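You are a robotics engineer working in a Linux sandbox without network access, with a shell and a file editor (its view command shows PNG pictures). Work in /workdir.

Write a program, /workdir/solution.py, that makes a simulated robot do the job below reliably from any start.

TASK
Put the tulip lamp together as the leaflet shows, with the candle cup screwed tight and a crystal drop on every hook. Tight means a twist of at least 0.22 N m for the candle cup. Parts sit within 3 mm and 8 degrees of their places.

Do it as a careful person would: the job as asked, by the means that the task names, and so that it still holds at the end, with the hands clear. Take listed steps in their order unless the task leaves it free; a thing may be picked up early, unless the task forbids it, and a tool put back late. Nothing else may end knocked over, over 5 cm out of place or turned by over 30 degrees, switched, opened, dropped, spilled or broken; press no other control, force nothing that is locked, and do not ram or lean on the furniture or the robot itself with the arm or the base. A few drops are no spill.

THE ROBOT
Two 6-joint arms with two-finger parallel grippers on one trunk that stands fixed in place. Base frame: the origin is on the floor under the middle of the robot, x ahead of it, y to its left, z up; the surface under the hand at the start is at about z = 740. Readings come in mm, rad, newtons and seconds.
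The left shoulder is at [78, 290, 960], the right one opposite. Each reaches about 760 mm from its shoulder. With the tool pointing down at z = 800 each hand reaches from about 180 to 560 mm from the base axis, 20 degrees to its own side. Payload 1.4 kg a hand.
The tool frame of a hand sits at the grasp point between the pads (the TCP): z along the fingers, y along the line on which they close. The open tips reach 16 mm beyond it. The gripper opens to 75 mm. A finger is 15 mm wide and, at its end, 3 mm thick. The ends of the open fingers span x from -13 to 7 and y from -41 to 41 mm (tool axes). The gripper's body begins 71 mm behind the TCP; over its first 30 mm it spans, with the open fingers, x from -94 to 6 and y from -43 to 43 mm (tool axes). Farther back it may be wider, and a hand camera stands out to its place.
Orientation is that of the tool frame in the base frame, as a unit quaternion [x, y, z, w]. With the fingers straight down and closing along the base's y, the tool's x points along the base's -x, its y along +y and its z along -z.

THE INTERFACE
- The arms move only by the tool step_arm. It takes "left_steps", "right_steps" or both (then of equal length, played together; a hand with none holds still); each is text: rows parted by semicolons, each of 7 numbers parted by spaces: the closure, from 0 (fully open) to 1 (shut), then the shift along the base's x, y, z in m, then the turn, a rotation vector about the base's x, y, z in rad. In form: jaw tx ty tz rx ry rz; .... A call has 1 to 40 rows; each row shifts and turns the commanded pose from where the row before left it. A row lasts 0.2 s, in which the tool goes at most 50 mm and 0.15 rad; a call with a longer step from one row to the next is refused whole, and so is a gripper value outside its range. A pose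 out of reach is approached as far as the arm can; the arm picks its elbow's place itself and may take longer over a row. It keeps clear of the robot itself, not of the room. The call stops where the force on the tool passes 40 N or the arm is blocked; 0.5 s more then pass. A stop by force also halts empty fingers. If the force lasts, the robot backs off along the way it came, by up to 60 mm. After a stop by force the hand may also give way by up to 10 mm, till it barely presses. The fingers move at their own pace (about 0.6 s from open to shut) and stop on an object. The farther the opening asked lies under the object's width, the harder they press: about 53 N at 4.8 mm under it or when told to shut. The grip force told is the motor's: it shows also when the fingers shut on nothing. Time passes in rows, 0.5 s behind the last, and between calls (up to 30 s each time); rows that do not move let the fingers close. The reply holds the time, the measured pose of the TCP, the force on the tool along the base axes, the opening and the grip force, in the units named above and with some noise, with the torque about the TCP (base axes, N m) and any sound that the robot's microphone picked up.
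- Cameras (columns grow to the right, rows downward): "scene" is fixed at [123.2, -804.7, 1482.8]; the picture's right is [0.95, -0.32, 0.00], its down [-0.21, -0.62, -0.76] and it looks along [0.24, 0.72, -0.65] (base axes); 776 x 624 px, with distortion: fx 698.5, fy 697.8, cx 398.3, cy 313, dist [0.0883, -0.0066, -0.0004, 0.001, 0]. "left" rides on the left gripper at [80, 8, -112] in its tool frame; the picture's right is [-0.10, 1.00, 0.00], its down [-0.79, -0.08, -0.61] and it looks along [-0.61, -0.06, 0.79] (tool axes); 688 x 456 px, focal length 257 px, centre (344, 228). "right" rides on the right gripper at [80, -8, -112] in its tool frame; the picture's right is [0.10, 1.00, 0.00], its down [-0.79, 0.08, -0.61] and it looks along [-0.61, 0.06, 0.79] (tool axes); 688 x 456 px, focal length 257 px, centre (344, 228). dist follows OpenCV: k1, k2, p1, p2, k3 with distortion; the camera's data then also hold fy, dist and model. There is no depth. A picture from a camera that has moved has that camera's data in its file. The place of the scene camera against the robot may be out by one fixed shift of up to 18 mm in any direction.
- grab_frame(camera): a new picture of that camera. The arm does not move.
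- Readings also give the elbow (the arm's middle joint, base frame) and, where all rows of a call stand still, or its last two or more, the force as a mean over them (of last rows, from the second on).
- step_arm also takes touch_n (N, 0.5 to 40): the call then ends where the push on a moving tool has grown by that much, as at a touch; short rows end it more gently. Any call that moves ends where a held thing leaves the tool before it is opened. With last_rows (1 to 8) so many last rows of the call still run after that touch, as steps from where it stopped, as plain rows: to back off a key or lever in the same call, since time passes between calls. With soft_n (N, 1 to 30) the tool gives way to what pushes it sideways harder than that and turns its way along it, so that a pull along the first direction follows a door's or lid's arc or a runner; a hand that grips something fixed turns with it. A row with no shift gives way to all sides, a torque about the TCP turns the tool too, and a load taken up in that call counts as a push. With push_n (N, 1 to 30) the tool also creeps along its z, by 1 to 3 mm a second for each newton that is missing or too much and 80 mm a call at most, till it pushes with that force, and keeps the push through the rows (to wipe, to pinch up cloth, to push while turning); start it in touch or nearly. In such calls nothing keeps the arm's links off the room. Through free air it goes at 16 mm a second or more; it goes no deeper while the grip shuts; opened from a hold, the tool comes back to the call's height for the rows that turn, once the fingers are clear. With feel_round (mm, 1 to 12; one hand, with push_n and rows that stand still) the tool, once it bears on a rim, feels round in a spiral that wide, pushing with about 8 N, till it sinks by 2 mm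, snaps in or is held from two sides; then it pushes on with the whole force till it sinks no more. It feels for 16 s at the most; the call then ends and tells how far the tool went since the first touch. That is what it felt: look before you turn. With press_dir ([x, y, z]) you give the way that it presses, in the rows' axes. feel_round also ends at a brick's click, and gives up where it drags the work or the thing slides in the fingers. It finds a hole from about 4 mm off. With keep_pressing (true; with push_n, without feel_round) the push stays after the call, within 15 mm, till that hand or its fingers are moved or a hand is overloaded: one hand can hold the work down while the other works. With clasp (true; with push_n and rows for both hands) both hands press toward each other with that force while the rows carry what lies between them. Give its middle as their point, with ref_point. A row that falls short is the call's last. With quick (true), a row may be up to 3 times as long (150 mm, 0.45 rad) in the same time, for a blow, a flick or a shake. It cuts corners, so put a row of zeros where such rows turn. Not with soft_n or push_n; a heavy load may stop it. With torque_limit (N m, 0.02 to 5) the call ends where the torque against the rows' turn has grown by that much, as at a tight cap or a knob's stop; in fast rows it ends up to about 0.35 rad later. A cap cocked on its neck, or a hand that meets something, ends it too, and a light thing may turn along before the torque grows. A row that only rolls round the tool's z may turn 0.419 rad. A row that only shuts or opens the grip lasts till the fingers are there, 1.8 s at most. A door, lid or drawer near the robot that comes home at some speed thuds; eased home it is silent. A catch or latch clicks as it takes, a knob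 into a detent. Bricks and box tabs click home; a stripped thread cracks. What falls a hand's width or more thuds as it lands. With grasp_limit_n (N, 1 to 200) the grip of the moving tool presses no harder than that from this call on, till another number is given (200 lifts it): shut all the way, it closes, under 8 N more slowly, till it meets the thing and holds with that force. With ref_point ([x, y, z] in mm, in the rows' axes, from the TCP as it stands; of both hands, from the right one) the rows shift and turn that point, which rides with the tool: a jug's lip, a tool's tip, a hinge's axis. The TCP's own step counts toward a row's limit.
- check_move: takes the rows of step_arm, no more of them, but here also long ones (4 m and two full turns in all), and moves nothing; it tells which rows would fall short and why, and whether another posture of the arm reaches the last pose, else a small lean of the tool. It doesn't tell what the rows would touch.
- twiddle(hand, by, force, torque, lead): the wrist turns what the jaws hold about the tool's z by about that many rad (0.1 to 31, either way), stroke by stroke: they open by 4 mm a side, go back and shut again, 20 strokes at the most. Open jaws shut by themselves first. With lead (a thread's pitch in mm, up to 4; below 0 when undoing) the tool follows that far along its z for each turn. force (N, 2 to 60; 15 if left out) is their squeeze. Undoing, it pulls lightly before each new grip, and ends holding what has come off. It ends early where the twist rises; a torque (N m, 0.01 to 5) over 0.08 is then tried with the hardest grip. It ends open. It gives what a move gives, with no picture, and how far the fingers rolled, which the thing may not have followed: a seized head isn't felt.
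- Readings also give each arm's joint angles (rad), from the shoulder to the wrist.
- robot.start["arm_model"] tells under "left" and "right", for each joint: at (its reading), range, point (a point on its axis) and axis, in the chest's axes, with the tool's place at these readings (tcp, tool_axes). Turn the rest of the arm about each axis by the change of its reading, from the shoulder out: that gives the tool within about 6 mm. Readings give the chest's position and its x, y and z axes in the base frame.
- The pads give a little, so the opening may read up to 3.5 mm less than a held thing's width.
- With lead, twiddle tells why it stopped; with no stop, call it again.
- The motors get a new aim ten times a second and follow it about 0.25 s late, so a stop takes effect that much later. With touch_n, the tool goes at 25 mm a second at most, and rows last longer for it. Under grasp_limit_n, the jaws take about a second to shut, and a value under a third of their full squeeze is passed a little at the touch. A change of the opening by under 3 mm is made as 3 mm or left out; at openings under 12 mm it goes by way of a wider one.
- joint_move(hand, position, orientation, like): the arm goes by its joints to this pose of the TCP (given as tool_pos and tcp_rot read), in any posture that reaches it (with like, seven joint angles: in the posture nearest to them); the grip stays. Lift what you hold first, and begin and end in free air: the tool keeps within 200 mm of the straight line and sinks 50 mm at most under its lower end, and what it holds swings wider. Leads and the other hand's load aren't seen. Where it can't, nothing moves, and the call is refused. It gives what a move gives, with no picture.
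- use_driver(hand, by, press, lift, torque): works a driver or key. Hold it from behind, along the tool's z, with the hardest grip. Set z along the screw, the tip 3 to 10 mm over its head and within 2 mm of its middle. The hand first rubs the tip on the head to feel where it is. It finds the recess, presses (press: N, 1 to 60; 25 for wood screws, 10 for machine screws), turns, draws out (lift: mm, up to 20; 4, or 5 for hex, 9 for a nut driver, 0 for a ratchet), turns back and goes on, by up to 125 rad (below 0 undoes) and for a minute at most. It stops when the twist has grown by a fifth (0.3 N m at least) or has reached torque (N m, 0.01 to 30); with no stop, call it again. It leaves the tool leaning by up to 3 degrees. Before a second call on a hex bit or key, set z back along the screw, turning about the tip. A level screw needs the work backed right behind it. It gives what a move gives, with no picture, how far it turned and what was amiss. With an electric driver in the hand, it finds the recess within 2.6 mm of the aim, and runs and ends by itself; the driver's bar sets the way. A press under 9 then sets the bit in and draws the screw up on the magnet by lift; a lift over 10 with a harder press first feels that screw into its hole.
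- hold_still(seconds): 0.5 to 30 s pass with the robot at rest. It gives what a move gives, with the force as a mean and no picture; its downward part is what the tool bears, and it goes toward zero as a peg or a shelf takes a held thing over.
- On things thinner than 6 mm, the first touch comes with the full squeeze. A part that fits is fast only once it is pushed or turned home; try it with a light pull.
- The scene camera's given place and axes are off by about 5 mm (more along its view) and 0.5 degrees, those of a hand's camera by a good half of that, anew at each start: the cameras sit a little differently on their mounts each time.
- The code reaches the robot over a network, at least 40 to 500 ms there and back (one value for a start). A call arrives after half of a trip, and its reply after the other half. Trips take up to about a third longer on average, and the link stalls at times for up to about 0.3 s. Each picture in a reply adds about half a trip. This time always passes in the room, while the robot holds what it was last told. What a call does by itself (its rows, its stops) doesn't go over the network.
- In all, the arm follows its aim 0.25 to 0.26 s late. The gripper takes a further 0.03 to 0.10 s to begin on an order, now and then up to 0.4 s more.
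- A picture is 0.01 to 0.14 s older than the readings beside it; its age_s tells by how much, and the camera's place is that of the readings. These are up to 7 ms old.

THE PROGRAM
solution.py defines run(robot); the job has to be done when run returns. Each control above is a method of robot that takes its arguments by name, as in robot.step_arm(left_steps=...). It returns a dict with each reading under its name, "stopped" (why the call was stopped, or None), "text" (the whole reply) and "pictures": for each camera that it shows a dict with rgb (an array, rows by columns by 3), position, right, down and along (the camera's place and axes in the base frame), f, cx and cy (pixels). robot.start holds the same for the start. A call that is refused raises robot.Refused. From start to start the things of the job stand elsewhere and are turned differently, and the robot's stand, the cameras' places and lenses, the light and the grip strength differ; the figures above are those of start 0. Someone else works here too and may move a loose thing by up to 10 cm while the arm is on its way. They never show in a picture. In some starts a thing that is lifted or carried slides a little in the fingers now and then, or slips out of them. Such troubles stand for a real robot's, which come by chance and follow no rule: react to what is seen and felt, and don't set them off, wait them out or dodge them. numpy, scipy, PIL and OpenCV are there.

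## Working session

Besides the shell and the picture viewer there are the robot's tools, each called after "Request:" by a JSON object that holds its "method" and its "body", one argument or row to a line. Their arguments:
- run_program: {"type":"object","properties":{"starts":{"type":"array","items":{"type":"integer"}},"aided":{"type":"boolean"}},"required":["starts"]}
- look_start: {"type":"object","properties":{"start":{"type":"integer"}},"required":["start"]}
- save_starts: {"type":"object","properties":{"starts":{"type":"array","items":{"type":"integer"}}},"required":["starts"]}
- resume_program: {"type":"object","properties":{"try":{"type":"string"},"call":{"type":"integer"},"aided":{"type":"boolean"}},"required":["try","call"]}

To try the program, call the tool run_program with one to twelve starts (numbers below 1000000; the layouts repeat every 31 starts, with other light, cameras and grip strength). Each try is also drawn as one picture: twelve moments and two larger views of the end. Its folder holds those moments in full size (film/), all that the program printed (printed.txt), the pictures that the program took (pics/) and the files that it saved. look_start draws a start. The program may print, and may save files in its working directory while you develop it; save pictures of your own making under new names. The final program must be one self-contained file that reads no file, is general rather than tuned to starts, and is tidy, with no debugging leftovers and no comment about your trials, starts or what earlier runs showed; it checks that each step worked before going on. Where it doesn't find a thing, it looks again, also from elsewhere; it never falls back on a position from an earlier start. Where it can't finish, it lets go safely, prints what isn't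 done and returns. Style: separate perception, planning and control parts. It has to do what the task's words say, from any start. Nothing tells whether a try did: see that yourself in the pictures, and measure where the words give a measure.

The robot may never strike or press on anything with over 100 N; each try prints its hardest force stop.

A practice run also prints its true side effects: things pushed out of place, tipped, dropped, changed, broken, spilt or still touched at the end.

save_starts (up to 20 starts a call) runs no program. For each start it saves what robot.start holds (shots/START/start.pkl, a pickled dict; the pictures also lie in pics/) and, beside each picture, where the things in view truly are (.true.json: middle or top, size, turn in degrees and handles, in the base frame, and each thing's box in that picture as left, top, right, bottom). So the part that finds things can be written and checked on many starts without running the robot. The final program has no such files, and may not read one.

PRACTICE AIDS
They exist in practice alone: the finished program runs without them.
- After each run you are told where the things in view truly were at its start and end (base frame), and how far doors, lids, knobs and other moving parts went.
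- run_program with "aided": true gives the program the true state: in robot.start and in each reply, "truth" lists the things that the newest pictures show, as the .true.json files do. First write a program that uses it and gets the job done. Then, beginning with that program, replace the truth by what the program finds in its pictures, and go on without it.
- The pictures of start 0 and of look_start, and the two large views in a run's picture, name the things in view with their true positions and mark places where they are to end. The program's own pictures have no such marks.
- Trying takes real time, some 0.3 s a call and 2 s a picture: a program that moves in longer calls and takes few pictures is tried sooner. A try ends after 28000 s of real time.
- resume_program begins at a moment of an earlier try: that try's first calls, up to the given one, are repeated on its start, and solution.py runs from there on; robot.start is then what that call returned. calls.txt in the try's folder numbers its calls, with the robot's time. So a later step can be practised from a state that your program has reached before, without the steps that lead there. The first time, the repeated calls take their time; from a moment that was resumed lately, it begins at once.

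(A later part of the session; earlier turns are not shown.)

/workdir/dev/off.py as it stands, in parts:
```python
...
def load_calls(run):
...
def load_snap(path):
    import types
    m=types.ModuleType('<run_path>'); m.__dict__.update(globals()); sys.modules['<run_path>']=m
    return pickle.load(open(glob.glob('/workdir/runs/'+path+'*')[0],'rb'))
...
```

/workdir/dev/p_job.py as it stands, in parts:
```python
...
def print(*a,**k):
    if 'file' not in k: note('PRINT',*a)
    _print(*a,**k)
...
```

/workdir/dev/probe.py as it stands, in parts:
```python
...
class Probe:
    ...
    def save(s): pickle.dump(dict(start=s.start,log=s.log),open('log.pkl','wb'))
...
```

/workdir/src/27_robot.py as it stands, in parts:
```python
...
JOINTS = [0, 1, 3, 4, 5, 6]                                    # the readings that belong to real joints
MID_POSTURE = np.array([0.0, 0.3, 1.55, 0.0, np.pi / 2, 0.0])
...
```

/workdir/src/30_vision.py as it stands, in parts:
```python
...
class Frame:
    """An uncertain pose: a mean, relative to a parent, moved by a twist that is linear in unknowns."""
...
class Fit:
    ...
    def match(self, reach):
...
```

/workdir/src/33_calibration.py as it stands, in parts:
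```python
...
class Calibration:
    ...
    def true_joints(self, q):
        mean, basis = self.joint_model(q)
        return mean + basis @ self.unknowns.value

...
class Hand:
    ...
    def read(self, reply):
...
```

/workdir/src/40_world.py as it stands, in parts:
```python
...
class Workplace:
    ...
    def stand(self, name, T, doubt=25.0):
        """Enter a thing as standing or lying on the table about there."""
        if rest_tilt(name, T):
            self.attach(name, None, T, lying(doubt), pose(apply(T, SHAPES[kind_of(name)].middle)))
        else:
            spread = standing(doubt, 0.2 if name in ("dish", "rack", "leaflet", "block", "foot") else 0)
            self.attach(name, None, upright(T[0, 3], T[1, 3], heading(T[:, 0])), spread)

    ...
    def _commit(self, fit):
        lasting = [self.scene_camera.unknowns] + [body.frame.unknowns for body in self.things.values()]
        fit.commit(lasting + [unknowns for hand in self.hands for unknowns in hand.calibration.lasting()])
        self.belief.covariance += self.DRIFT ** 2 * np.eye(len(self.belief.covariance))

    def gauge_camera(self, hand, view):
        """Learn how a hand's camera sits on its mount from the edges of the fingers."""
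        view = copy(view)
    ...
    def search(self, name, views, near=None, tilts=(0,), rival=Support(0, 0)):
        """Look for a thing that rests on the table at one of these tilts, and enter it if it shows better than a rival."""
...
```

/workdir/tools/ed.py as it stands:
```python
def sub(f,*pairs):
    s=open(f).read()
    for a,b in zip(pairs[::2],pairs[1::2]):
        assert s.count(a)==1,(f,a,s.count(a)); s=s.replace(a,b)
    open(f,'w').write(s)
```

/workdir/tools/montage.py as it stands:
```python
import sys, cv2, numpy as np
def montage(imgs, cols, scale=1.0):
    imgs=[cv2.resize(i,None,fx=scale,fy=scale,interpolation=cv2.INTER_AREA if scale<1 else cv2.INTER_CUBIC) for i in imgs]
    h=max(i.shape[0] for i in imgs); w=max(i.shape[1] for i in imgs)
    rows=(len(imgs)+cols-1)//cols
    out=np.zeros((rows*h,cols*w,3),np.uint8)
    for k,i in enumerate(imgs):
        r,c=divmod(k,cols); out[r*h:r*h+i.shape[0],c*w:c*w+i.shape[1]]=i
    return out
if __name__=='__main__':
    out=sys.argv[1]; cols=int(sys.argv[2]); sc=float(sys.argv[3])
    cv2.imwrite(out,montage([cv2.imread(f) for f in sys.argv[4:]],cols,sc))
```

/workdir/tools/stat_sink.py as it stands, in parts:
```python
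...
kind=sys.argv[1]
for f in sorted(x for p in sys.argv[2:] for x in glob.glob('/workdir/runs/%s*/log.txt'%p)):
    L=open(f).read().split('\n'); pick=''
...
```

```bash
cd /workdir && sed -n 75,141p src/27_robot.py && cat > /tmp/a.py <<'EOF'
exec(open('/workdir/dev/off.py').read())
C=load_calls('runs/045_start209')
for n in (157,161,189,207):
    c=C[n]; 
    r=[x for x in c if isinstance(x,dict) and 'text' in x] if not isinstance(c,dict) else [c]
    print(n,[l for l in r[0]['text'].split('\n') if not l.startswith('left_')])
print(C[0].keys() if isinstance(C[0],dict) else [type(x) for x in C[0]])
S=pickle.load(open('shots/0/start.pkl','rb')); print(S['arm_model']['right']['range'])
EOF
python3 /tmp/a.py
```

```text
        for k, (point, axis) in enumerate(zip(self.points, self.axes)):
            points[k], axes[k] = R @ point + t, R @ axis
            R = R @ rotation(axis * (q[k] - self.rest[k]))
            t = points[k] - R @ point
        return pose(t, R) @ self.tool, points, axes

    def forward(self, q):
        return self.chain(q)[0]

    def jacobian(self, q):
        T, points, axes = self.chain(q)
        return np.r_[np.cross(axes, T[:3, 3] - points).T, axes.T]

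    def joints(self, T):
        """The posture that reaches a pose, whatever the joints' ranges, or None."""
        P, A = self.points, self.axes
        motion = T @ inverse(self.tool)
        wrist = apply(motion, self.wrist)
        swivel = angle_about(A[0], self.wrist - P[0], wrist - P[0])
        back = rotation(-swivel * A[0])
        R, wrist = back @ motion[:3, :3], P[0] + back @ (wrist - P[0])
        yaw = np.arcsin(np.clip((A[1] @ R @ A[5]) * (A[1] @ cross(A[4], A[5])), -1, 1))
        pitch = angle_about(A[1], A[5], R @ A[5])
        pitched = rotation(pitch * A[1])
        roll = angle_about(A[5], A[4], (pitched @ rotation(yaw * A[4])).T @ R @ A[4])
        span = wrist - pitched @ (self.wrist - P[3]) - P[1]
        upper, fore = P[2] - P[1], P[3] - P[2]
        cosine = (span @ span - upper @ upper - fore @ fore) / (2 * np.sqrt((upper @ upper) * (fore @ fore)))
        if abs(cosine) > 0.995:
            return None
        elbow = np.arccos(cosine) - angle_about(A[1], upper, fore)
        shoulder = angle_about(A[1], upper + rotation(elbow * A[1]) @ fore, span)
        return self.rest + [swivel, shoulder, elbow, wrap(pitch - shoulder - elbow), yaw, roll]

    def slack(self, q):
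        """How far a posture is from a limit, a stretched elbow, or a wrist that lines up or stands over the swivel."""
        if q is None:
            return -1.0
        bend = angle_about(self.axes[1], self.points[2] - self.points[1], self.points[3] - self.points[2])
        radius = (self.spans[0] + self.spans[1:] @ np.exp(-1j * np.cumsum(q[1:4] - self.rest[1:4]))).real
        return min((q - self.range[:, 0]).min(), (self.range[:, 1] - q).min(), (radius - 45) / 150,
                   (bend + q[2] - self.rest[2] - 0.15) / 2, 1.4 - abs(q[4] - np.pi / 2))

    def posture(self, angles, position, quaternion, elbow):
        """The joint angles that agree best with all of an arm's readings."""
        q = np.array(angles)[JOINTS]
        T, points, axes = self.chain(q)
        elbow_rows = np.cross(axes, points[2] - points).T * [1, 1, 0, 0, 0, 0]
        rows = np.r_[np.eye(6), self.jacobian(q), elbow_rows]
        errors = np.r_[np.zeros(6), difference(T, pose(position, Rotation.from_quat(quaternion).as_matrix())),
                       elbow - points[2]]
        noise = np.repeat([1e-3, 1e-3, 0.07, 7e-4, 0.1], 3)
        return q + np.linalg.lstsq(rows / noise[:, None], errors / noise, rcond=None)[0]

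    def weight_torques(self, q):
        """What the arm's own weight puts on each joint, in N m."""
        T, points, axes = self.chain(q)
        centres = np.r_[(points[1:3] + points[2:4]) / 2, apply(T, [(-43, 0, -190), (-43, 0, -100)])]
        carried = np.arange(6)[:, None] <= [1, 2, 3, 5]
        arms = np.cross(centres - points[:, None], -UP)
        return 9.81e-3 * (np.einsum("jkc,jc->jk", arms, axes) * carried) @ LINK_MASSES

    def link_solids(self, q):
        """The upper arm, forearm and wrist, each as a shape with its pose."""
        _, points, axes = self.chain(q)
        ends = [points[2], points[3], points[4] + 12 * axes[4]]
        return [(link, between(start, end)) for link, start, end in zip(self.links, points[1:4], ends)]
157 ['clock: 282.6', 'right_tool_pos: [492.2, -57.5, 951.2]', 'right_tcp_rot: [0.911, -0.381, -0.071, -0.139]', 'right_wrist_force: [-4.1, -0.9, -0.8]', 'right_moment: [0.08, -0.19, -0.01]', 'right_opening: 74.7', 'right_gripper_force: 0.1', 'right_joint angles: [0.499, 0.768, 0.0, 0.871, 1.37, 1.286, -1.829]', 'right_elbow: [239.0, -201.9, 1150.1]', "right joints allow a turn about the tool's z of: [0.349, -0.175]", 'chest position: [-0.1, -0.0, 959.9]', 'chest axes: [[1.0, 0.0, 0.0], [0.0, 1.0, 0.0], [0.0, 0.0, 1.0]]']
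161 ['clock: 287.2', 'right_tool_pos: [492.6, -53.8, 944.4]', 'right_tcp_rot: [0.907, -0.388, -0.081, -0.141]', 'right_wrist_force: [-0.9, -0.1, 0.8]', 'right_moment: [0.06, -0.15, -0.07]', 'right_opening: 74.7', 'right_gripper_force: 0.1', 'right_joint angles: [0.499, 0.791, 0.0, 0.859, 1.368, 1.269, -1.815]', 'right_elbow: [242.0, -200.0, 1145.8]', "right joints allow a turn about the tool's z of: [0.349, -0.175]", 'chest position: [-0.1, -0.0, 959.9]', 'chest axes: [[1.0, 0.0, 0.0], [0.0, 1.0, 0.0], [0.0, 0.0, 1.0]]']
189 ['clock: 338.1', 'right_tool_pos: [503.6, -58.6, 994.6]', 'right_tcp_rot: [0.909, -0.375, -0.035, -0.18]', 'right_wrist_force: [-0.5, 0.2, -0.8]', 'right_moment: [0.1, -0.2, -0.01]', 'right_opening: 74.7', 'right_gripper_force: 0.1', 'right_joint angles: [0.487, 0.716, 0.0, 0.81, 1.375, 1.286, -1.838]', 'right_elbow: [230.9, -210.1, 1159.1]', "right joints allow a turn about the tool's z of: [0.175, -0.175]", 'chest position: [-0.1, -0.0, 959.9]', 'chest axes: [[1.0, 0.0, 0.0], [0.0, 1.0, 0.0], [0.0, 0.0, 1.0]]']
207 ['clock: 373.1', 'right_tool_pos: [490.0, -53.0, 933.9]', 'right_tcp_rot: [0.918, -0.367, -0.081, -0.125]', 'right_wrist_force: [-6.4, -3.5, -4.3]', 'right_moment: [0.2, -0.39, -0.01]', 'right_opening: 75.0', 'right_gripper_force: 1.2', 'right_joint angles: [0.51, 0.803, 0.0, 0.874, 1.368, 1.286, -1.857]', 'right_elbow: [243.1, -198.0, 1143.1]', "right joints allow a turn about the tool's z of: [0.175, -0.175]", 'chest position: [-0.1, -0.0, 959.9]', 'chest axes: [[1.0, 0.0, 0.0], [0.0, 1.0, 0.0], [0.0, 0.0, 1.0]]']
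[<class 'int'>, <class 'str'>, <class 'dict'>, <class 'dict'>]
[[-2.58309, 3.01942], [-1.53589, 2.05949], [0.0, 0.0], [0.03491, 3.05433], [-1.53589, 1.53589], [0.03491, 3.10669], [-2.05949, 2.05949]]
```

```bash
cd /workdir && cat > /tmp/a.py <<'EOF'
exec(open('/workdir/dev/off.py').read())
import glob,re
out=[]
for d in sorted(glob.glob('runs/04[0-5]_start*')):
    try: C=load_calls(d)
    except Exception as e: print(d,e); continue
    byn={c[0]:c for c in C}
    for l in open(d+'/log.txt'):
        m=re.match(r'\s*(\d+).*follow ([LR]) miss\[(.*?)\] q\[(.*?)\].*F\[(.*?)\]',l)
        if m:
            n=int(m[1]); h='left' if m[2]=='L' else 'right'; r=C[n][3] if n<len(C) else None
            if r is None or h+'_joint angles' not in r: continue
            q=np.array(r[h+'_joint angles'])[JOINTS]; dq=np.array(m[4].replace('-',' -').split(),float); F=np.array(m[5].replace('-',' -').split(),float)
            t=re.search(h+r" joints allow a turn about the tool's z of: \[(.*?), (.*?)\]",r['text'])
            out.append(np.r_[int(d[5:8]),int(d.split('start')[1]),n,m[2]=='L',q,dq,F,(float(t[1]),float(t[2])) if t else (9,9)])
    del C,byn
out=np.array(out); np.save('/tmp/follows.npy',out); print(out.shape)
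EOF
time python3 /tmp/a.py; cat > /tmp/b.py <<'EOF'
import numpy as np
np.set_printoptions(suppress=True,linewidth=200,precision=2)
o=np.load('/tmp/follows.npy'); q=o[:,4:10]; dq=o[:,10:16]
for lo in np.arange(1.2,1.55,.04):
    s=(q[:,3]>lo)&(q[:,3]<=lo+.04)
    if s.sum(): print(round(lo,2),s.sum(),np.percentile(dq[s,3],[5,50,95,100]))
s=(q[:,3]+dq[:,3]/1000>1.38)&(dq[:,3]>30)
print(o[s][:40])
print()
s=(q[:,3]>1.42); print(o[s][::max(1,s.sum()//30)])
EOF
python3 /tmp/b.py
```

```text
runs/043_start167 [Errno 2] No such file or directory: 'runs/043_start167/calls.pkl'
runs/044_start167 [Errno 2] No such file or directory: 'runs/044_start167/calls.pkl'
(6704, 21)
1.2 157 [-12.   1.  13.  27.]
1.24 158 [-12.15   1.    10.    16.  ]
1.28 192 [-7.    2.   11.45 18.  ]
1.32 919 [-9.  0. 11. 86.]
1.36 154 [-18.35   0.    56.75  93.  ]
1.4 175 [-14.6   0.   15.   24. ]
1.44 140 [-13.   0.  11.  16.]
1.48 11 [-18.   -9.    0.5   1. ]
[[ 45.   209.   157.     0.     0.5    0.77   0.87   1.37   1.29  -1.83   2.    23.    -8.    80.    -4.    -6.    -4.    -1.    -1.     0.35  -0.17]
 [ 45.   209.   161.     0.     0.5    0.79   0.86   1.37   1.27  -1.81   0.    10.    -1.    87.     9.   -11.    -1.     0.     1.     0.35  -0.17]
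 [ 45.   209.   163.     0.     0.52   0.75   0.94   1.33   1.28  -1.83  -5.    31.     0.    61.     4.    10.    -1.     0.     2.     0.52  -0.17]
 [ 45.   209.   166.     0.     0.49   0.72   0.83   1.37   1.27  -1.85  -1.   -14.    -6.    55.     4.     1.    -3.    -1.    -2.     0.35  -0.17]
 [ 45.   209.   180.     0.     0.5    0.77   0.86   1.37   1.29  -1.8    3.    15.     8.    67.    -6.    -9.    -2.    -1.     1.     0.35  -0.17]
 [ 45.   209.   184.     0.     0.51   0.77   0.87   1.37   1.28  -1.79   0.    24.     1.    66.    -6.    -7.    -3.    -2.     2.     0.35  -0.17]
 [ 45.   209.   189.     0.     0.49   0.72   0.81   1.38   1.29  -1.84  -1.    -7.   -18.    76.    -1.     6.     0.     0.    -1.     0.17  -0.17]
 [ 45.   209.   203.     0.     0.5    0.79   0.87   1.37   1.31  -1.85   5.     2.     7.    73.   -19.    -7.    -2.    -2.    -2.     0.35  -0.17]
 [ 45.   209.   205.     0.     0.52   0.79   0.92   1.37   1.29  -1.86   0.     8.   -15.    45.    -9.    -1.    -5.    -3.    -3.     0.35  -0.17]
 [ 45.   209.   207.     0.     0.51   0.8    0.87   1.37   1.29  -1.86  -3.    -5.   -14.    93.    -2.   -11.    -6.    -4.    -4.     0.17  -0.17]
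 [ 45.   209.   366.     0.     0.53   0.81   0.76   1.36   1.53   0.74  -1.    -9.    23.    86.     2.     0.    -1.    -1.    -1.     1.22  -2.79]
 [ 45.   209.   424.     0.     0.7    0.74   0.83   1.39   1.52  -0.93  -3.     0.     7.    60.    10.     2.    -1.    -1.    -1.     0.52  -1.05]]

[[ 40.   131.   470.     1.     0.33  -0.11   1.43   1.46   1.44   1.92   6.     1.    -8.   -18.    -8.    10.     1.     0.    -2.     1.57   0.  ]
 [ 40.   138.   266.     1.     0.73   0.76   0.88   1.43   1.55  -0.4    1.   -12.    10.    -1.     0.     0.     2.     0.     0.     1.57  -2.44]
 [ 40.   140.   159.     0.     0.38   0.81   0.93   1.45   1.81   1.82  -1.     1.    -7.    11.     1.    19.     0.    -1.     2.     0.17  -0.35]
 [ 40.   141.   264.     1.     0.39   0.7    0.97   1.47   1.55   0.58  -1.     2.     5.    -8.    -1.     0.    -2.     2.    -2.     2.79  -1.4 ]
 [ 40.   142.   319.     1.     0.41   0.75   0.89   1.47   1.55  -0.54   3.    -5.     3.     5.    -1.     1.     1.     1.    -1.     1.4   -2.62]
 [ 40.   144.   217.     1.     0.41   0.6    1.1    1.42   1.53   0.5    1.     6.    -5.     1.     5.     5.    -2.     0.    -1.     2.62  -1.57]
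 [ 40.   144.   382.     1.     0.5    0.62   1.09   1.42   1.54  -0.45   3.    -2.     5.    -9.     2.     1.    -1.     0.     0.     1.57  -2.62]
 [ 40.   145.   154.     0.     0.46   0.81   0.94   1.46   1.3   -1.65   2.    -4.     0.     1.    -5.     2.     1.     0.     0.     0.35  -0.35]
 [ 40.   146.   215.     0.     0.65   0.78   0.81   1.42   1.54  -0.78  -1.     9.    -6.     0.    -4.     2.     0.    -1.     0.     2.97  -1.22]
 [ 40.   146.   364.     0.     0.67   0.9    0.75   1.45   1.52  -0.79  -3.     9.    -4.     0.     7.    25.    -2.    -1.     0.     0.52  -1.22]
 [ 41.   149.   324.     1.     0.65   0.61   1.07   1.43   1.54   0.53  -2.    11.   -20.    13.     1.    -3.     0.    -1.     0.     2.62  -1.57]
 [ 41.   150.   399.     1.     0.59   0.72   0.91   1.45   1.52   0.61  -1.    -6.    -3.     2.     3.     0.    -1.     0.     0.     2.79  -1.4 ]
 [ 41.   151.   153.     1.     0.54   0.86   0.82   1.46   1.31  -1.56   2.    -4.    11.    -6.    -3.    -6.    -5.     3.     1.     0.35  -0.17]
 [ 41.   151.   173.     1.     0.53   0.85   0.85   1.44   1.31  -1.54   2.    10.   -14.    14.    -3.   -30.    -4.     1.     0.     0.35  -0.35]
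 [ 41.   152.   183.     0.     0.57   0.78   0.97   1.43   1.74   1.91   2.    -4.     0.     2.     8.     2.    -4.    -4.     0.     0.    -0.35]
 [ 41.   176.   151.     0.     0.47   0.8    0.94   1.44   1.82   1.5   -7.   -12.     9.    -3.     4.    -1.    -4.    -3.     0.     0.52  -0.35]
 [ 41.   176.   171.     0.     0.47   0.8    0.95   1.43   1.82   1.51   1.    -6.     4.    -2.     5.     2.    -4.    -3.    -1.     0.52  -0.35]
 [ 42.   155.   155.     1.     0.57   0.78   0.97   1.45   1.3   -1.85   3.     7.   -21.     7.     9.    -2.    -2.     1.    -1.     0.17  -0.35]
 [ 42.   155.   347.     1.     0.65   0.74   0.9    1.46   1.56  -1.51   2.    -1.    -2.    -1.    -1.    -1.     2.    -1.     1.     0.52  -0.35]
 [ 42.   160.   165.     0.     0.39   0.78   0.96   1.44   1.28  -1.74   0.     1.    16.   -13.     1.     1.     0.     0.     0.     0.52  -0.17]
 [ 42.   160.   317.     0.     0.46   0.74   0.91   1.45   1.82   1.54   3.   -22.    30.   -10.     1.     0.     1.     0.     0.     0.35  -0.35]
 [ 42.   167.   329.     1.     0.53   0.69   0.98   1.45   1.57  -0.67   1.    -1.     1.    -1.    -5.     0.     0.     0.    -1.     1.4   -2.79]
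 [ 42.   174.   364.     1.     0.42   0.54   1.22   1.45   1.59   0.44  -2.    -1.   -14.     1.    -3.    -5.     0.     0.     0.     2.62  -1.57]
 [ 42.   179.   171.     0.     0.67   0.76   0.98   1.43   1.3   -1.58  -2.    -1.     8.    -7.    -1.    -2.    -3.    -1.    -2.     0.52  -0.35]
 [ 42.   179.   280.     0.     0.78   0.75   0.9    1.42   1.58  -1.11   2.   -15.     6.    -5.     3.    -4.     2.     2.     0.     0.7   -0.87]
 [ 42.   179.   468.     1.     0.6    0.49   0.65   1.49   1.61   0.78   4.   -11.    23.   -17.    -5.     1.    -2.     2.    -5.     0.35  -1.22]
 [ 45.   186.   148.     1.     0.57   0.77   0.99   1.44   1.32  -1.85   4.   -15.     7.    -2.   -10.     2.    -5.     4.     0.     0.17  -0.35]
 [ 45.   186.   316.     1.     0.63   0.87   0.77   1.46   1.57  -0.91  -2.     3.     1.    -7.    -2.    -1.     0.    -1.     0.     1.05  -0.52]
 [ 45.   191.   145.     0.     0.41   0.78   0.98   1.46   1.8    1.78  -7.     1.    -5.     6.    -3.     1.    -4.    -1.     1.     0.17  -0.35]
 [ 45.   191.   168.     0.     0.41   0.78   0.96   1.44   1.28  -1.72   1.    -7.    34.   -26.     1.     2.     0.     0.     0.     0.52  -0.17]
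 [ 45.   198.   357.     1.     0.43   0.7    0.93   1.48   1.56   0.54   2.     2.     4.     1.     2.     1.    -3.     2.    -1.     2.62  -1.57]
 [ 45.   205.   340.     1.     0.38   0.5    1.27   1.44   1.58   0.67   1.    -7.     3.    -7.    -4.    -3.     1.     0.     0.     2.79  -1.4 ]]
real	0m1.486s
user	0m1.607s
sys	0m0.076s
```

```bash
cd /workdir && sed -n 1,130p src/33_calibration.py | grep -v '^\s*$' | head -130; cat dev/replay.py | head -40; ls runs/045_start209 | head -30
```

```text
# ======================================================================
# Perception: where an arm truly is
# ======================================================================
class Calibration:
    """How an arm's stand, joints and camera differ from what the readings say."""
    SAG = np.array([0, 0.001, 0.001, 0.012, 0.012, 0])          # rad per N m
    SAG_SPREAD = np.array([0, 0.001, 0.001, 0.005, 0.005, 0])
    OFFSET_SPREAD = 0.03
    def __init__(self, kinematics, first_picture):
        self.kinematics = kinematics
        self.stand = Frame(np.eye(4), (6, 6, 6, 0.01, 0.01, 0.01), axes=pose(kinematics.points[0]))
        self.unknowns = Unknowns(10)
        self.mount = Frame(inverse(kinematics.start_tool) @ camera_pose(first_picture),
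                           (2.5, 2.5, 2.5, 0.006, 0.006, 0.006))
    def lasting(self):
        return [self.unknowns, self.stand.unknowns, self.mount.unknowns]
    def joint_model(self, q):
        """The true joint angles at a reading, as a mean and their change with the unknowns."""
        torques = self.kinematics.weight_torques(q)
        return q + self.SAG * torques, np.c_[self.OFFSET_SPREAD * np.eye(6), np.diag(self.SAG_SPREAD * torques)[:, 1:5]]
    def true_joints(self, q):
        mean, basis = self.joint_model(q)
        return mean + basis @ self.unknowns.value
    def true_tool(self, q):
        return self.stand.world() @ self.kinematics.forward(self.true_joints(q))
    def reading_for(self, T):
        """The joint readings at which the tool truly has this pose, or None."""
        true = q = self.kinematics.joints(inverse(self.stand.world()) @ T)
        if true is not None:
            for _ in range(2):
                q = q + true - self.true_joints(q)
        return q
    def camera_frame(self, tool):
        frame = copy(self.mount)
        frame.parent = tool
        return frame
class ToolFrame:
    """The tool's pose at one reading, as it depends on the calibration."""
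    def __init__(self, calibration, q):
        self.calibration = calibration
        self.mean, self.basis = calibration.joint_model(q)
        self._key = self._chain = None
    def chain(self):
        key = self.calibration.unknowns.value.tobytes()
        if key != self._key:
            self._key = key
            self._chain = self.calibration.kinematics.chain(self.mean + self.basis @ self.calibration.unknowns.value)
        return self._chain
    def world(self):
        return self.calibration.stand.world() @ self.chain()[0]
    def all_unknowns(self):
        return [self.calibration.unknowns, self.calibration.stand.unknowns]
    def jacobian(self, columns, count):
        _, points, axes = self.chain()
        J = self.calibration.stand.jacobian(columns, count)
        J[:, columns[self.calibration.unknowns]] += np.c_[np.cross(points, axes), axes].T @ self.basis
        return J
class Hand:
    """What is known of one arm now: its readings, its true pose and what it holds."""
    PLAY = np.array([0.6, 0.6, 0.6, 0.0025, 0.0025, 0.0025])    # what the calibration leaves open
    def __init__(self, name, start):
        self.name = name
        self.side = 1 if name == "left" else -1
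        self.kinematics = Kinematics(start["arm_model"][name], np.array(start["chest position"]))
        self.calibration = Calibration(self.kinematics, start["pictures"][name])
        self.frame = Frame(np.eye(4))
        self.held = self.hold = None
        self.q = self.opening = None
        self.read(start)
    def read(self, reply):
        angles, position, quaternion, elbow, self.opening = (
            reply[f"{self.name}_{key}"] for key in ("joint angles", "tool_pos", "tcp_rot", "elbow", "opening"))
        q = self.kinematics.posture(angles, position, quaternion, elbow)
        kept = 0.0 if self.q is None else np.exp(-np.abs(q - self.q).max() / 0.5)
        play = np.eye(4) if self.q is None else blend(np.eye(4), self.frame.parent.local(), kept)
        self.q = q
        self.frame.parent = Frame(play, self.PLAY, ToolFrame(self.calibration, q))
    def grips(self):
        """Whether the fingers stand as they should on the part that they were last sent to."""
        return max(self.hold.width - 5, 0.4) < self.opening < self.hold.width + 3
    def tool(self):
        return self.frame.world()
    def tool_at(self, q):
        return self.calibration.true_tool(q) @ self.frame.parent.local()
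    def posture_for(self, T):
        return self.calibration.reading_for(T @ inverse(self.frame.parent.local()))
    def point_jacobian(self, point):
        """How each joint moves a point that rides with the tool."""
        _, points, axes = self.kinematics.chain(self.calibration.true_joints(self.q))
        return np.cross(axes, point - points).T
    def base(self):
        return self.kinematics.points[0]
    def screens(self):
        """The parts of the hand that may hide things from a camera."""
        fingers = finger_shape(round(self.opening), 3)
        return [Body(self.name, shape, self.frame.parent, fitted=False) for shape in (fingers, PALM)]
    def link_screens(self):
        solids = self.kinematics.link_solids(self.calibration.true_joints(self.q)) + [(STALK, self.tool())]
        return [Body(self.name, shape, Frame(T), fitted=False) for shape, T in solids]
"replay.py RUN call...: replays a run with its own code; saves (Assembly, last views) after these calls to /tmp/st_RUN_call.pkl"
import sys,os,glob,pickle,types,cv2,tempfile
run=glob.glob('/workdir/runs/'+sys.argv[1]+'*')[0]; stops=sorted(map(int,sys.argv[2:]))
o={}; exec(open('/workdir/dev/off.py').read(),o); C={n:(name,r) for n,name,_,r in o['load_calls'](run)}
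os.chdir(tempfile.mkdtemp()); G={'__name__':'<run_path>'}; exec(compile(open('/workdir/solution.py' if os.environ.get('NEW') else run+'/solution.py').read(),'solution.py','exec'),G)
snaps=sorted((int(f.split('_')[-1][:-4]),f) for f in glob.glob(run+'/snap_*.pkl')); snaps=[x for x in snaps if x[0]<stops[0]]
n0=snaps[-1][0] if snaps else min(C)
if snaps: G['RESUME']=snaps[-1][1].split('/runs/')[1]
STATE={}; VIEWS=[]
class Done(BaseException): pass
class R:
    class Refused(Exception): pass
    n=n0; start=o['with_rgb'](run,0,C[n0][1])
    def __getattr__(s,name):
        def call(**k):
            R.n+=1; assert C[R.n][0]==name,(R.n,name,C[R.n][0]); return o['with_rgb'](run,0,C[R.n][1])
        return call
def dump():
    A=STATE['A']; G['_mod'](); r=A.place.robot; A.place.robot=A.motion.robot=None
    pickle.dump((A,VIEWS[-12:]),open('/tmp/st_%s_%d.pkl'%(sys.argv[1],R.n),'wb')); A.place.robot=A.motion.robot=r
    stops.pop(0)
    if not stops: raise Done
def view(self,*a,f=G['Workplace'].view,**k):
    v=f(self,*a,**k); VIEWS.append(v); del VIEWS[:-12]
    if R.n>=stops[0]: dump()
    return v
G['Workplace'].view=view
def steps(self,f=G['Assembly'].steps): STATE['A']=self; return f(self)
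G['Assembly'].steps=steps; G['snapshot']=lambda *a:None; G['_print']=lambda *a,**k:print(*a,**k) if 'file' in k else None
if 'DROP_P' in G:
    import ast,re
    log=open(run+'/log.txt').read(); plan=ast.literal_eval(re.search(r'FALL PLAN (.*)',log).group(1))
    for m in re.finditer(r'^ *(\d+).*LETTING FALL (\w+)',log,re.M):
        if int(m.group(1))<n0: plan[m.group(2)].pop(0)
    G['_FALLS'].update(plan)
if os.environ.get('PATCH'): exec(open('/workdir/'+os.environ['PATCH']).read(),G)
try: G['run'](R()); print('ended at',R.n,open('log.txt').read()[-20000:])
except Done: print(open('log.txt').read() if os.environ.get('NEW') else 'saved')
calls.pkl
calls.txt
film
film.png
log.txt
overlays.pkl
pics
printed.txt
snap_s10_393.pkl
snap_s11_421.pkl
snap_s12_460.pkl
snap_s13_491.pkl
snap_s1_23.pkl
snap_s2_40.pkl
snap_s3_70.pkl
snap_s4_102.pkl
snap_s5_152.pkl
snap_s6_276.pkl
snap_s7_302.pkl
snap_s8_328.pkl
snap_s9_354.pkl
solution.py
```

```bash
cd /workdir && cat > /tmp/a.py <<'EOF'
exec(open('/workdir/dev/off.py').read())
import glob,inspect
o=np.load('/tmp/follows.npy')
rows=[]
for d in sorted(glob.glob('runs/04[0125]_start*')):
    sn=sorted(glob.glob(d+'/snap_s1[0-3]_*.pkl'))
    if not sn: continue
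    try: A=load_snap(sn[-1][5:-4].rsplit('_',1)[0])
    except Exception as e: print(d,repr(e)); continue
    A=A[0] if isinstance(A,tuple) else A
    for h in A.place.hands:
        s=(o[:,0]==int(d[5:8]))&(o[:,1]==int(d.split('start')[1]))&(o[:,3]==(h.name=='left'))
        q=np.array([.5,.77,.87,1.37,1.29,-1.83])
        rows.append((d[5:],h.name,np.round(1000*(h.calibration.true_joints(q)-q)).astype(int),o[s,7].max(),h.kinematics.range[3]))
for r in sorted(rows,key=lambda r:-r[2][3])[:12]+sorted(rows,key=lambda r:-r[2][3])[-4:]: print(*r)
print(np.std([r[2] for r in rows],axis=0), np.abs([r[2] for r in rows]).max(0))
EOF
time python3 /tmp/a.py
```

```text
045_start209 right [  3  -3   7 108  28 -23] 1.391 [-1.54  1.54]
041_start154 right [ 0 13  9 67 13 36] 1.351 [-1.54  1.54]
045_start216 right [ 3 14  6 67 13 40] 1.349 [-1.54  1.54]
042_start185 right [-3 13  6 64 12 46] 1.354 [-1.54  1.54]
040_start141 right [-11   9  12  62 -21   9] 1.347 [-1.54  1.54]
041_start153 left [11 11 -4 62 11 31] 1.471 [-1.54  1.54]
041_start152 right [12 10  1 53 71 -9] 1.475 [-1.54  1.54]
041_start176 left [-17  11   3  47  -8 -59] 1.356 [-1.54  1.54]
042_start174 right [-2  2 18 46 18 -8] 1.347 [-1.54  1.54]
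045_start209 left [ -2  13   6  44  -8 -25] 1.353 [-1.54  1.54]
045_start205 right [-4  2 19 40 19 -6] 1.353 [-1.54  1.54]
045_start186 left [ -5  10   0  32   2 -37] 1.473 [-1.54  1.54]
045_start186 right [  2  10   5 -79 -25  52] 1.356 [-1.54  1.54]
045_start194 right [  0   8   5 -79 -31  68] 1.354 [-1.54  1.54]
042_start163 right [ -8  10   3 -80 -33  64] 1.349 [-1.54  1.54]
040_start142 right [ -1   9  20 -91 -14 -64] 1.358 [-1.54  1.54]
[ 7.68  5.42  6.31 41.54 23.7  36.97] [ 21  26  21 108  71  80]
real	0m0.356s
user	0m0.510s
sys	0m0.028s
```

```bash
cd /workdir && python3 - <<'EOF'
import sys; sys.path.insert(0,'tools')
from ed import sub
sub('src/33_calibration.py','''        self.kinematics = kinematics
        self.stand = Frame(''','''        self.kinematics, self.stops = kinematics, kinematics.range
        self.stand = Frame(''',
'''    def true_tool(self, q):''','''    def narrow_ranges(self):
        """Keep the readings off the joints' stops, which lie at the true angles."""
        read = self.stops - (self.true_joints(MID_POSTURE) - MID_POSTURE)[:, None]
        self.kinematics.range = np.clip(read, self.stops[:, :1], self.stops[:, 1:])

    def true_tool(self, q):''')
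sub('src/40_world.py','''        self.belief.covariance += self.DRIFT ** 2 * np.eye(len(self.belief.covariance))
''','''        self.belief.covariance += self.DRIFT ** 2 * np.eye(len(self.belief.covariance))
        for hand in self.hands:
            hand.calibration.narrow_ranges()
''')
EOF
cat > /tmp/a.py <<'EOF'
exec(open('/workdir/dev/off.py').read())
for s in (1,2,3,4,5,6,12):
    A=load_snap('045_start209/snap_s%d'%s); A=A[0] if isinstance(A,tuple) else A
    h=A.place.hands[1]; q=np.array([.5,.77,.87,1.37,1.29,-1.83])
    print(s,np.round(1000*(h.calibration.true_joints(q)-q)),np.round(1000*(h.calibration.true_joints(MID_POSTURE)-MID_POSTURE)),np.round(h.calibration.mount.unknowns.value,1),np.round(h.calibration.stand.unknowns.value,1))
EOF
./build.sh; python3 /tmp/a.py; sed -n 345,372p runs/045_start198/log.txt | cut -c1-240
```

```text
2806 solution.py
1 [  3.  -3.   7. 108.  28. -23.] [  3.  -6.   8. 115.  26. -23.] [-0.8  0.4 -0.9  0.4  0.6  0.3] [ 2.6  1.3 -1.  -0.5 -0.2 -0. ]
2 [  3.   4.   2. 103.  29. -25.] [  3.   2.   4. 115.  28. -25.] [-0.6  0.4 -1.2  0.4  0.2  0.7] [ 2.4  0.9 -0.8 -0.4 -0.1  0. ]
3 [  5.   1.   2. 104.  28. -27.] [  5.  -2.   3. 115.  26. -27.] [-0.6  0.3 -1.2  0.2  0.2  0.7] [ 2.6  0.9 -1.  -0.5  0.   0. ]
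4 [  6.  -3.   2. 109.  29. -20.] [  6.  -5.   3. 118.  28. -20.] [-0.9  0.2 -1.4  0.1  1.   0.1] [ 2.6  0.9 -1.  -0.6  0.2  0. ]
5 [  6.  -4.   3. 108.  30. -21.] [  6.  -7.   4. 117.  29. -21.] [-0.9  0.2 -1.4  0.1  1.   0.1] [ 2.7  0.9 -1.1 -0.6  0.2  0. ]
6 [  3.  -8.  -2. 116.  29. -17.] [  3. -10.  -1. 124.  28. -17.] [-0.7  0.5 -1.   0.6  0.9 -0.1] [ 2.5  1.  -1.4 -0.7  0.   0.1]
12 [  4.  -4.   9. 108.  29. -22.] [  4.  -7.  10. 115.  27. -22.] [-0.8  0.4 -0.9  0.4  0.6  0.3] [ 2.6  1.4 -1.  -0.5 -0.3 -0. ]
 286   727s  238c  follow R miss[-0.5  1.6  0.5] q[ 1  3 -4  1 -7 -2] bias[ 1  6 -3 -5 -1 -2] load[7 5 2 1] F[0 0 0] 
 286   727s  238c  watch R arr Way0.0
 287   732s  240c   follow L miss[ 2.1  0.5 -0. ] q[ -6   3  -3   0  -2 -10] bias[ -3   6 -12   2  -1  -2] load[0 0 0 0] F[0 0 0] 
 289   732s  242c  look LR fo:61/1194 di:67/663 ra:72/240 dr1:77/363 dr4:77/302 ho:33/59 | drop 4 eye r95.5 side2.6 z13.9 lean0.6 c[ -4.2 -94.9] z77.2 TRUE c[ -3. -95.] z78.0 t1 ft0
 290   737s  242c  follow R miss[-1.9 -0.2 -0.3] q[ 1  0 -3 14 -3 -2] bias[ 2  6 -4  0 -1 -3] load[7 5 2 1] F[-1 -1  0] 
 292   737s  244c  look LR fo:61/1245 di:67/700 ra:70/240 dr1:76/369 dr4:75/297 ho:37/68 | drop 4 eye r77.7 side2.4 z13.9 lean0.5 c[ -3.2 -77. ] z77.1 TRUE c[ -2. -77.] z77.0 t1 ft0
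 293   740s  244c   nudge [12.  -2.4] [-0.7  0.  -0.4 15.4 -0.2 -1.6]
 293   740s  244c  trim R 0.76
 294   743s  244c  follow R miss[-2.  -0.4 -0.5] q[ 0 -3  8 -5 -4  3] bias[ 2  5 -1 -4 -4 -2] load[7 5 2 1] F[1 0 0] 
 296   743s  247c  look LR fo:61/1252 di:67/683 ra:69/240 dr1:76/370 dr3:72/155 dr4:69/301 ho:33/54 | drop 4 eye r58.2 side1.9 z5.1 lean0.7 c[ -2.3 -57.7] z68.3 TRUE c[ -2. -58.] z69.0 t0 ft0
 297   748s  247c  follow R miss[-2.4 -1.2 -2.9] q[ 0  3  2  9 -2  0] bias[ 2  5 -1 -1 -4 -2] load[7 5 2 1] F[0 0 0] 
 297   748s  247c  let_go R dish [..6]
 298   749s  247c   jaws R (30,) -> 29.7
 300   752s  247c   follow R miss[ 0.7 -0.7  2.1] q[-2 -7  6 -7  2  1] bias[ 1  3  1 -4 -3 -1] load[0 0 0 0] F[ 1  0 -1] 
 302   752s  249c   RETURNED LAMP by -24
 302   752s  251c  look LR fo:41/1537 di:33/926 ra:72/240 st:50/183 dr1:33/344 dr3:16/60 dr4:25/299 ho:61/45 | drop 4 eye r57.7 side1.5 z-1.8 lean2.2 c[-26.9 -50.2] z61.5 TRUE c[ -3. -57.] z62.0 t2 ft0
 302   752s  251c  !! hang the drop 4 doesn't hang on its hook
 302   752s  251c PRINT Trouble: the drop 4 doesn't hang on its hook
 302   752s  251c recover drop 4
 302   752s  251c  back_out
 303   757s  251c   jaws L (30.2,) -> 30.2
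 304   758s  251c   jaws R (30,) -> 29.7
 304   758s  251c  seek drop 4
 305   763s  252c   follow L miss[ 1.7  0.2 -0.1] q[-4  3 -1 -5  1 -6] bias[ -4   7 -12   0  -1  -4] load[0 0 0 0] F[ 0  0 -1] 
 306   767s  252c   follow R miss[-1.1 -0.3  1.3] q[ 4 -5  0  7  7  4] bias[ 2  1  1 -2 -1  0] load[0 0 0 0] F[2 0 0] 
 309   767s  259c    search foot True [420. 104.]
 309   767s  259c   relocate foot True [420. 104. 740.]
 309   767s  261c    search drop 4 False 
```

```bash
cd /workdir && sed -n 150,290p src/30_vision.py
```

```text
        def at(values, offset):
            index = np.arange(pad, len(steps) - pad) + np.reshape(offset, (-1, 1))
            return values[rows[:, None], index]
        wire = (half_width > 0)[:, None]
        w = np.maximum(np.round(2 * half_width), 2).astype(int)
        step = np.linalg.norm(at(slope, 0), axis=2)
        ridge = np.sqrt(np.maximum(-(at(slope, -w) * at(slope, w)).sum(2), 0))
        response = np.where(wire, ridge, step)
        change = np.maximum(at(inner, -4) - at(inner, 4), at(outer, 4) - at(outer, -4))
        blind = ((lines.inner == lines.outer) | (lines.inner == PLAIN))[:, None]
        suits = np.where(wire, at(inner, 0) - (at(inner, -w - 4) + at(inner, w + 4)) / 3, np.where(blind, 0.4, change))
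        unsure = np.where(wire | (lines.inner == GLASS)[:, None], 1, np.minimum(at(inner, -4), at(inner, 4)))
        score = np.sqrt(np.minimum(response / at(light, 0), 0.5)) * (0.12 + 0.2 * unsure + np.maximum(suits, 0))
        offsets = steps[pad:-pad]
        peaks = np.zeros(response.shape, bool)
        peaks[:, 1:-1] = (response[:, 1:-1] >= response[:, :-2]) & (response[:, 1:-1] > response[:, 2:])
        best = np.clip(np.argmax(peaks * score * np.exp(-0.7 * (offsets / reach) ** 2), 1), 1, len(offsets) - 2)
        a, b, c = (response[rows, best + k] for k in (-1, 0, 1))
        fine = np.clip(0.25 * (a - c) / np.minimum(a - 2 * b + c, -1e-6), -0.25, 0.25)
        return offsets[best] + fine, peaks[rows, best] * ramp(score[rows, best], 0.07, 0.25)


def sample(image, pixels):
    return cv2.remap(image, pixels.astype(np.float32), None, cv2.INTER_LINEAR, borderMode=cv2.BORDER_REPLICATE)


Match = namedtuple("Match", "view body point normal target strength")


class Support(namedtuple("Support", "found total")):
    """How many points of an outline lie on an edge, of how many in sight."""

    def share(self):
        return self.found / max(self.total, 1)

    def weight(self):
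        return self.found * self.share()

    def sure(self, share=0.4):
        return self.found >= 12 and self.share() > share

    def doubtful(self):
        return self.total >= 10 and self.share() < 0.25


class Fit:
    """Moves cameras and bodies, within their priors, till the outlines lie on the pictures' edges."""

    PIXEL_NOISE = 1.0

    def __init__(self, views, bodies, belief=None, earlier=None):
        """With an earlier fit that wasn't committed, this one goes on from the same prior."""
        self.views, self.bodies = views, bodies
        self.belief = belief or Belief()
        frames = [item.frame for view in views for item in [view] + view.screens] + [body.frame for body in bodies]
        self.columns, self.count = {}, 0
        for unknowns in self.belief.unknowns + [u for frame in frames for u in frame.all_unknowns()]:
            if unknowns not in self.columns:
                self.columns[unknowns] = slice(self.count, self.count + len(unknowns.value))
                self.count += len(unknowns.value)
        known = len(self.belief.covariance)
        self.initial = self.values()
        self.prior_mean = np.r_[(earlier or self).initial[:known], np.zeros(self.count - known)]
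        self.prior = np.eye(self.count)
        self.prior[:known, :known] = np.linalg.inv(self.belief.covariance)
        self.matches, self.information = [], self.prior

    def values(self):
        return np.concatenate([unknowns.value for unknowns in self.columns])

    def assign(self, values):
        for unknowns, columns in self.columns.items():
            unknowns.value = values[columns].copy()

    def undo(self):
        self.assign(self.initial)

    def commit(self, lasting):
        """Leave what was learnt about these unknowns in the belief."""
        kept = [unknowns for unknowns in self.columns if unknowns in lasting]
        index = np.concatenate([np.arange(self.count)[self.columns[unknowns]] for unknowns in kept])
        self.belief.unknowns, self.belief.covariance = kept, np.linalg.inv(self.information)[np.ix_(index, index)]

    def run(self, reaches=(8, 5, 3, 2)):
        for reach in reaches:
            self.match(reach)
            for scale in (0.5, 0.3, 0.2):
                self.step(max(scale * reach, 0.5))
        return self

    def match(self, reach):
        self.matches = []
        for view in self.views:
            for body in self.bodies:
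                if body.fitted:
                    lines, pixel, normal, half_width = view.visible_outline(body, self.bodies)
                    if len(pixel) >= 4:
                        offset, strength = view.find_edges(lines, pixel, normal, half_width, reach)
                        self.matches.append(Match(view, body, lines.point, normal,
                                                  pixel + offset[:, None] * normal, strength))

    @staticmethod
    def residuals(match):
        world = apply(match.body.frame.world(), match.point)
        pixel, depth = match.view.project(world)
        return ((pixel - match.target) * match.normal).sum(1), world, pixel, depth

    def step(self, scale):
        H, g = self.prior.copy(), self.prior @ (self.values() - self.prior_mean)
        frames = {item.frame for match in self.matches for item in (match.view, match.body)}
        jacobians = {frame: frame.jacobian(self.columns, self.count) for frame in frames}
        for match in self.matches:
            view = match.view
            error, world, pixel, depth = self.residuals(match)
            weight = match.strength / (1 + (error / scale / 2) ** 2) ** 2 / self.PIXEL_NOISE ** 2
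            inward = -((pixel + 0.5 - view.centre) * match.normal).sum(1)
            pull = (np.c_[view.f * match.normal, inward] / depth[:, None]) @ view.frame.world()[:3, :3].T
            rows = np.c_[pull, np.cross(world, pull)]
            J = jacobians[match.body.frame] - jacobians[view.frame]
            used = np.flatnonzero(np.abs(J).any(0))
            J = J[:, used]
            H[np.ix_(used, used)] += J.T @ (rows.T * weight @ rows) @ J
            g[used] += J.T @ (rows.T @ (weight * error))
        self.assign(self.values() - np.linalg.solve(H, g))
        self.information = H

    def support(self, *bodies, beyond=0.0):
        """The support of the bodies' outlines, as far as they lie beyond a radius."""
        found = total = 0
        for match in self.matches:
            if match.body in bodies:
                counted = np.hypot(*match.point[:, :2].T) >= beyond
                found += (counted * match.strength * (np.abs(self.residuals(match)[0]) < 1.2)).sum()
                total += counted.sum()
        return Support(found, total)

    def hook_support(self):
        return self.support(*(body for body in self.bodies if body.name == "dish"), beyond=HOOK[0, 0] + 2)
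```

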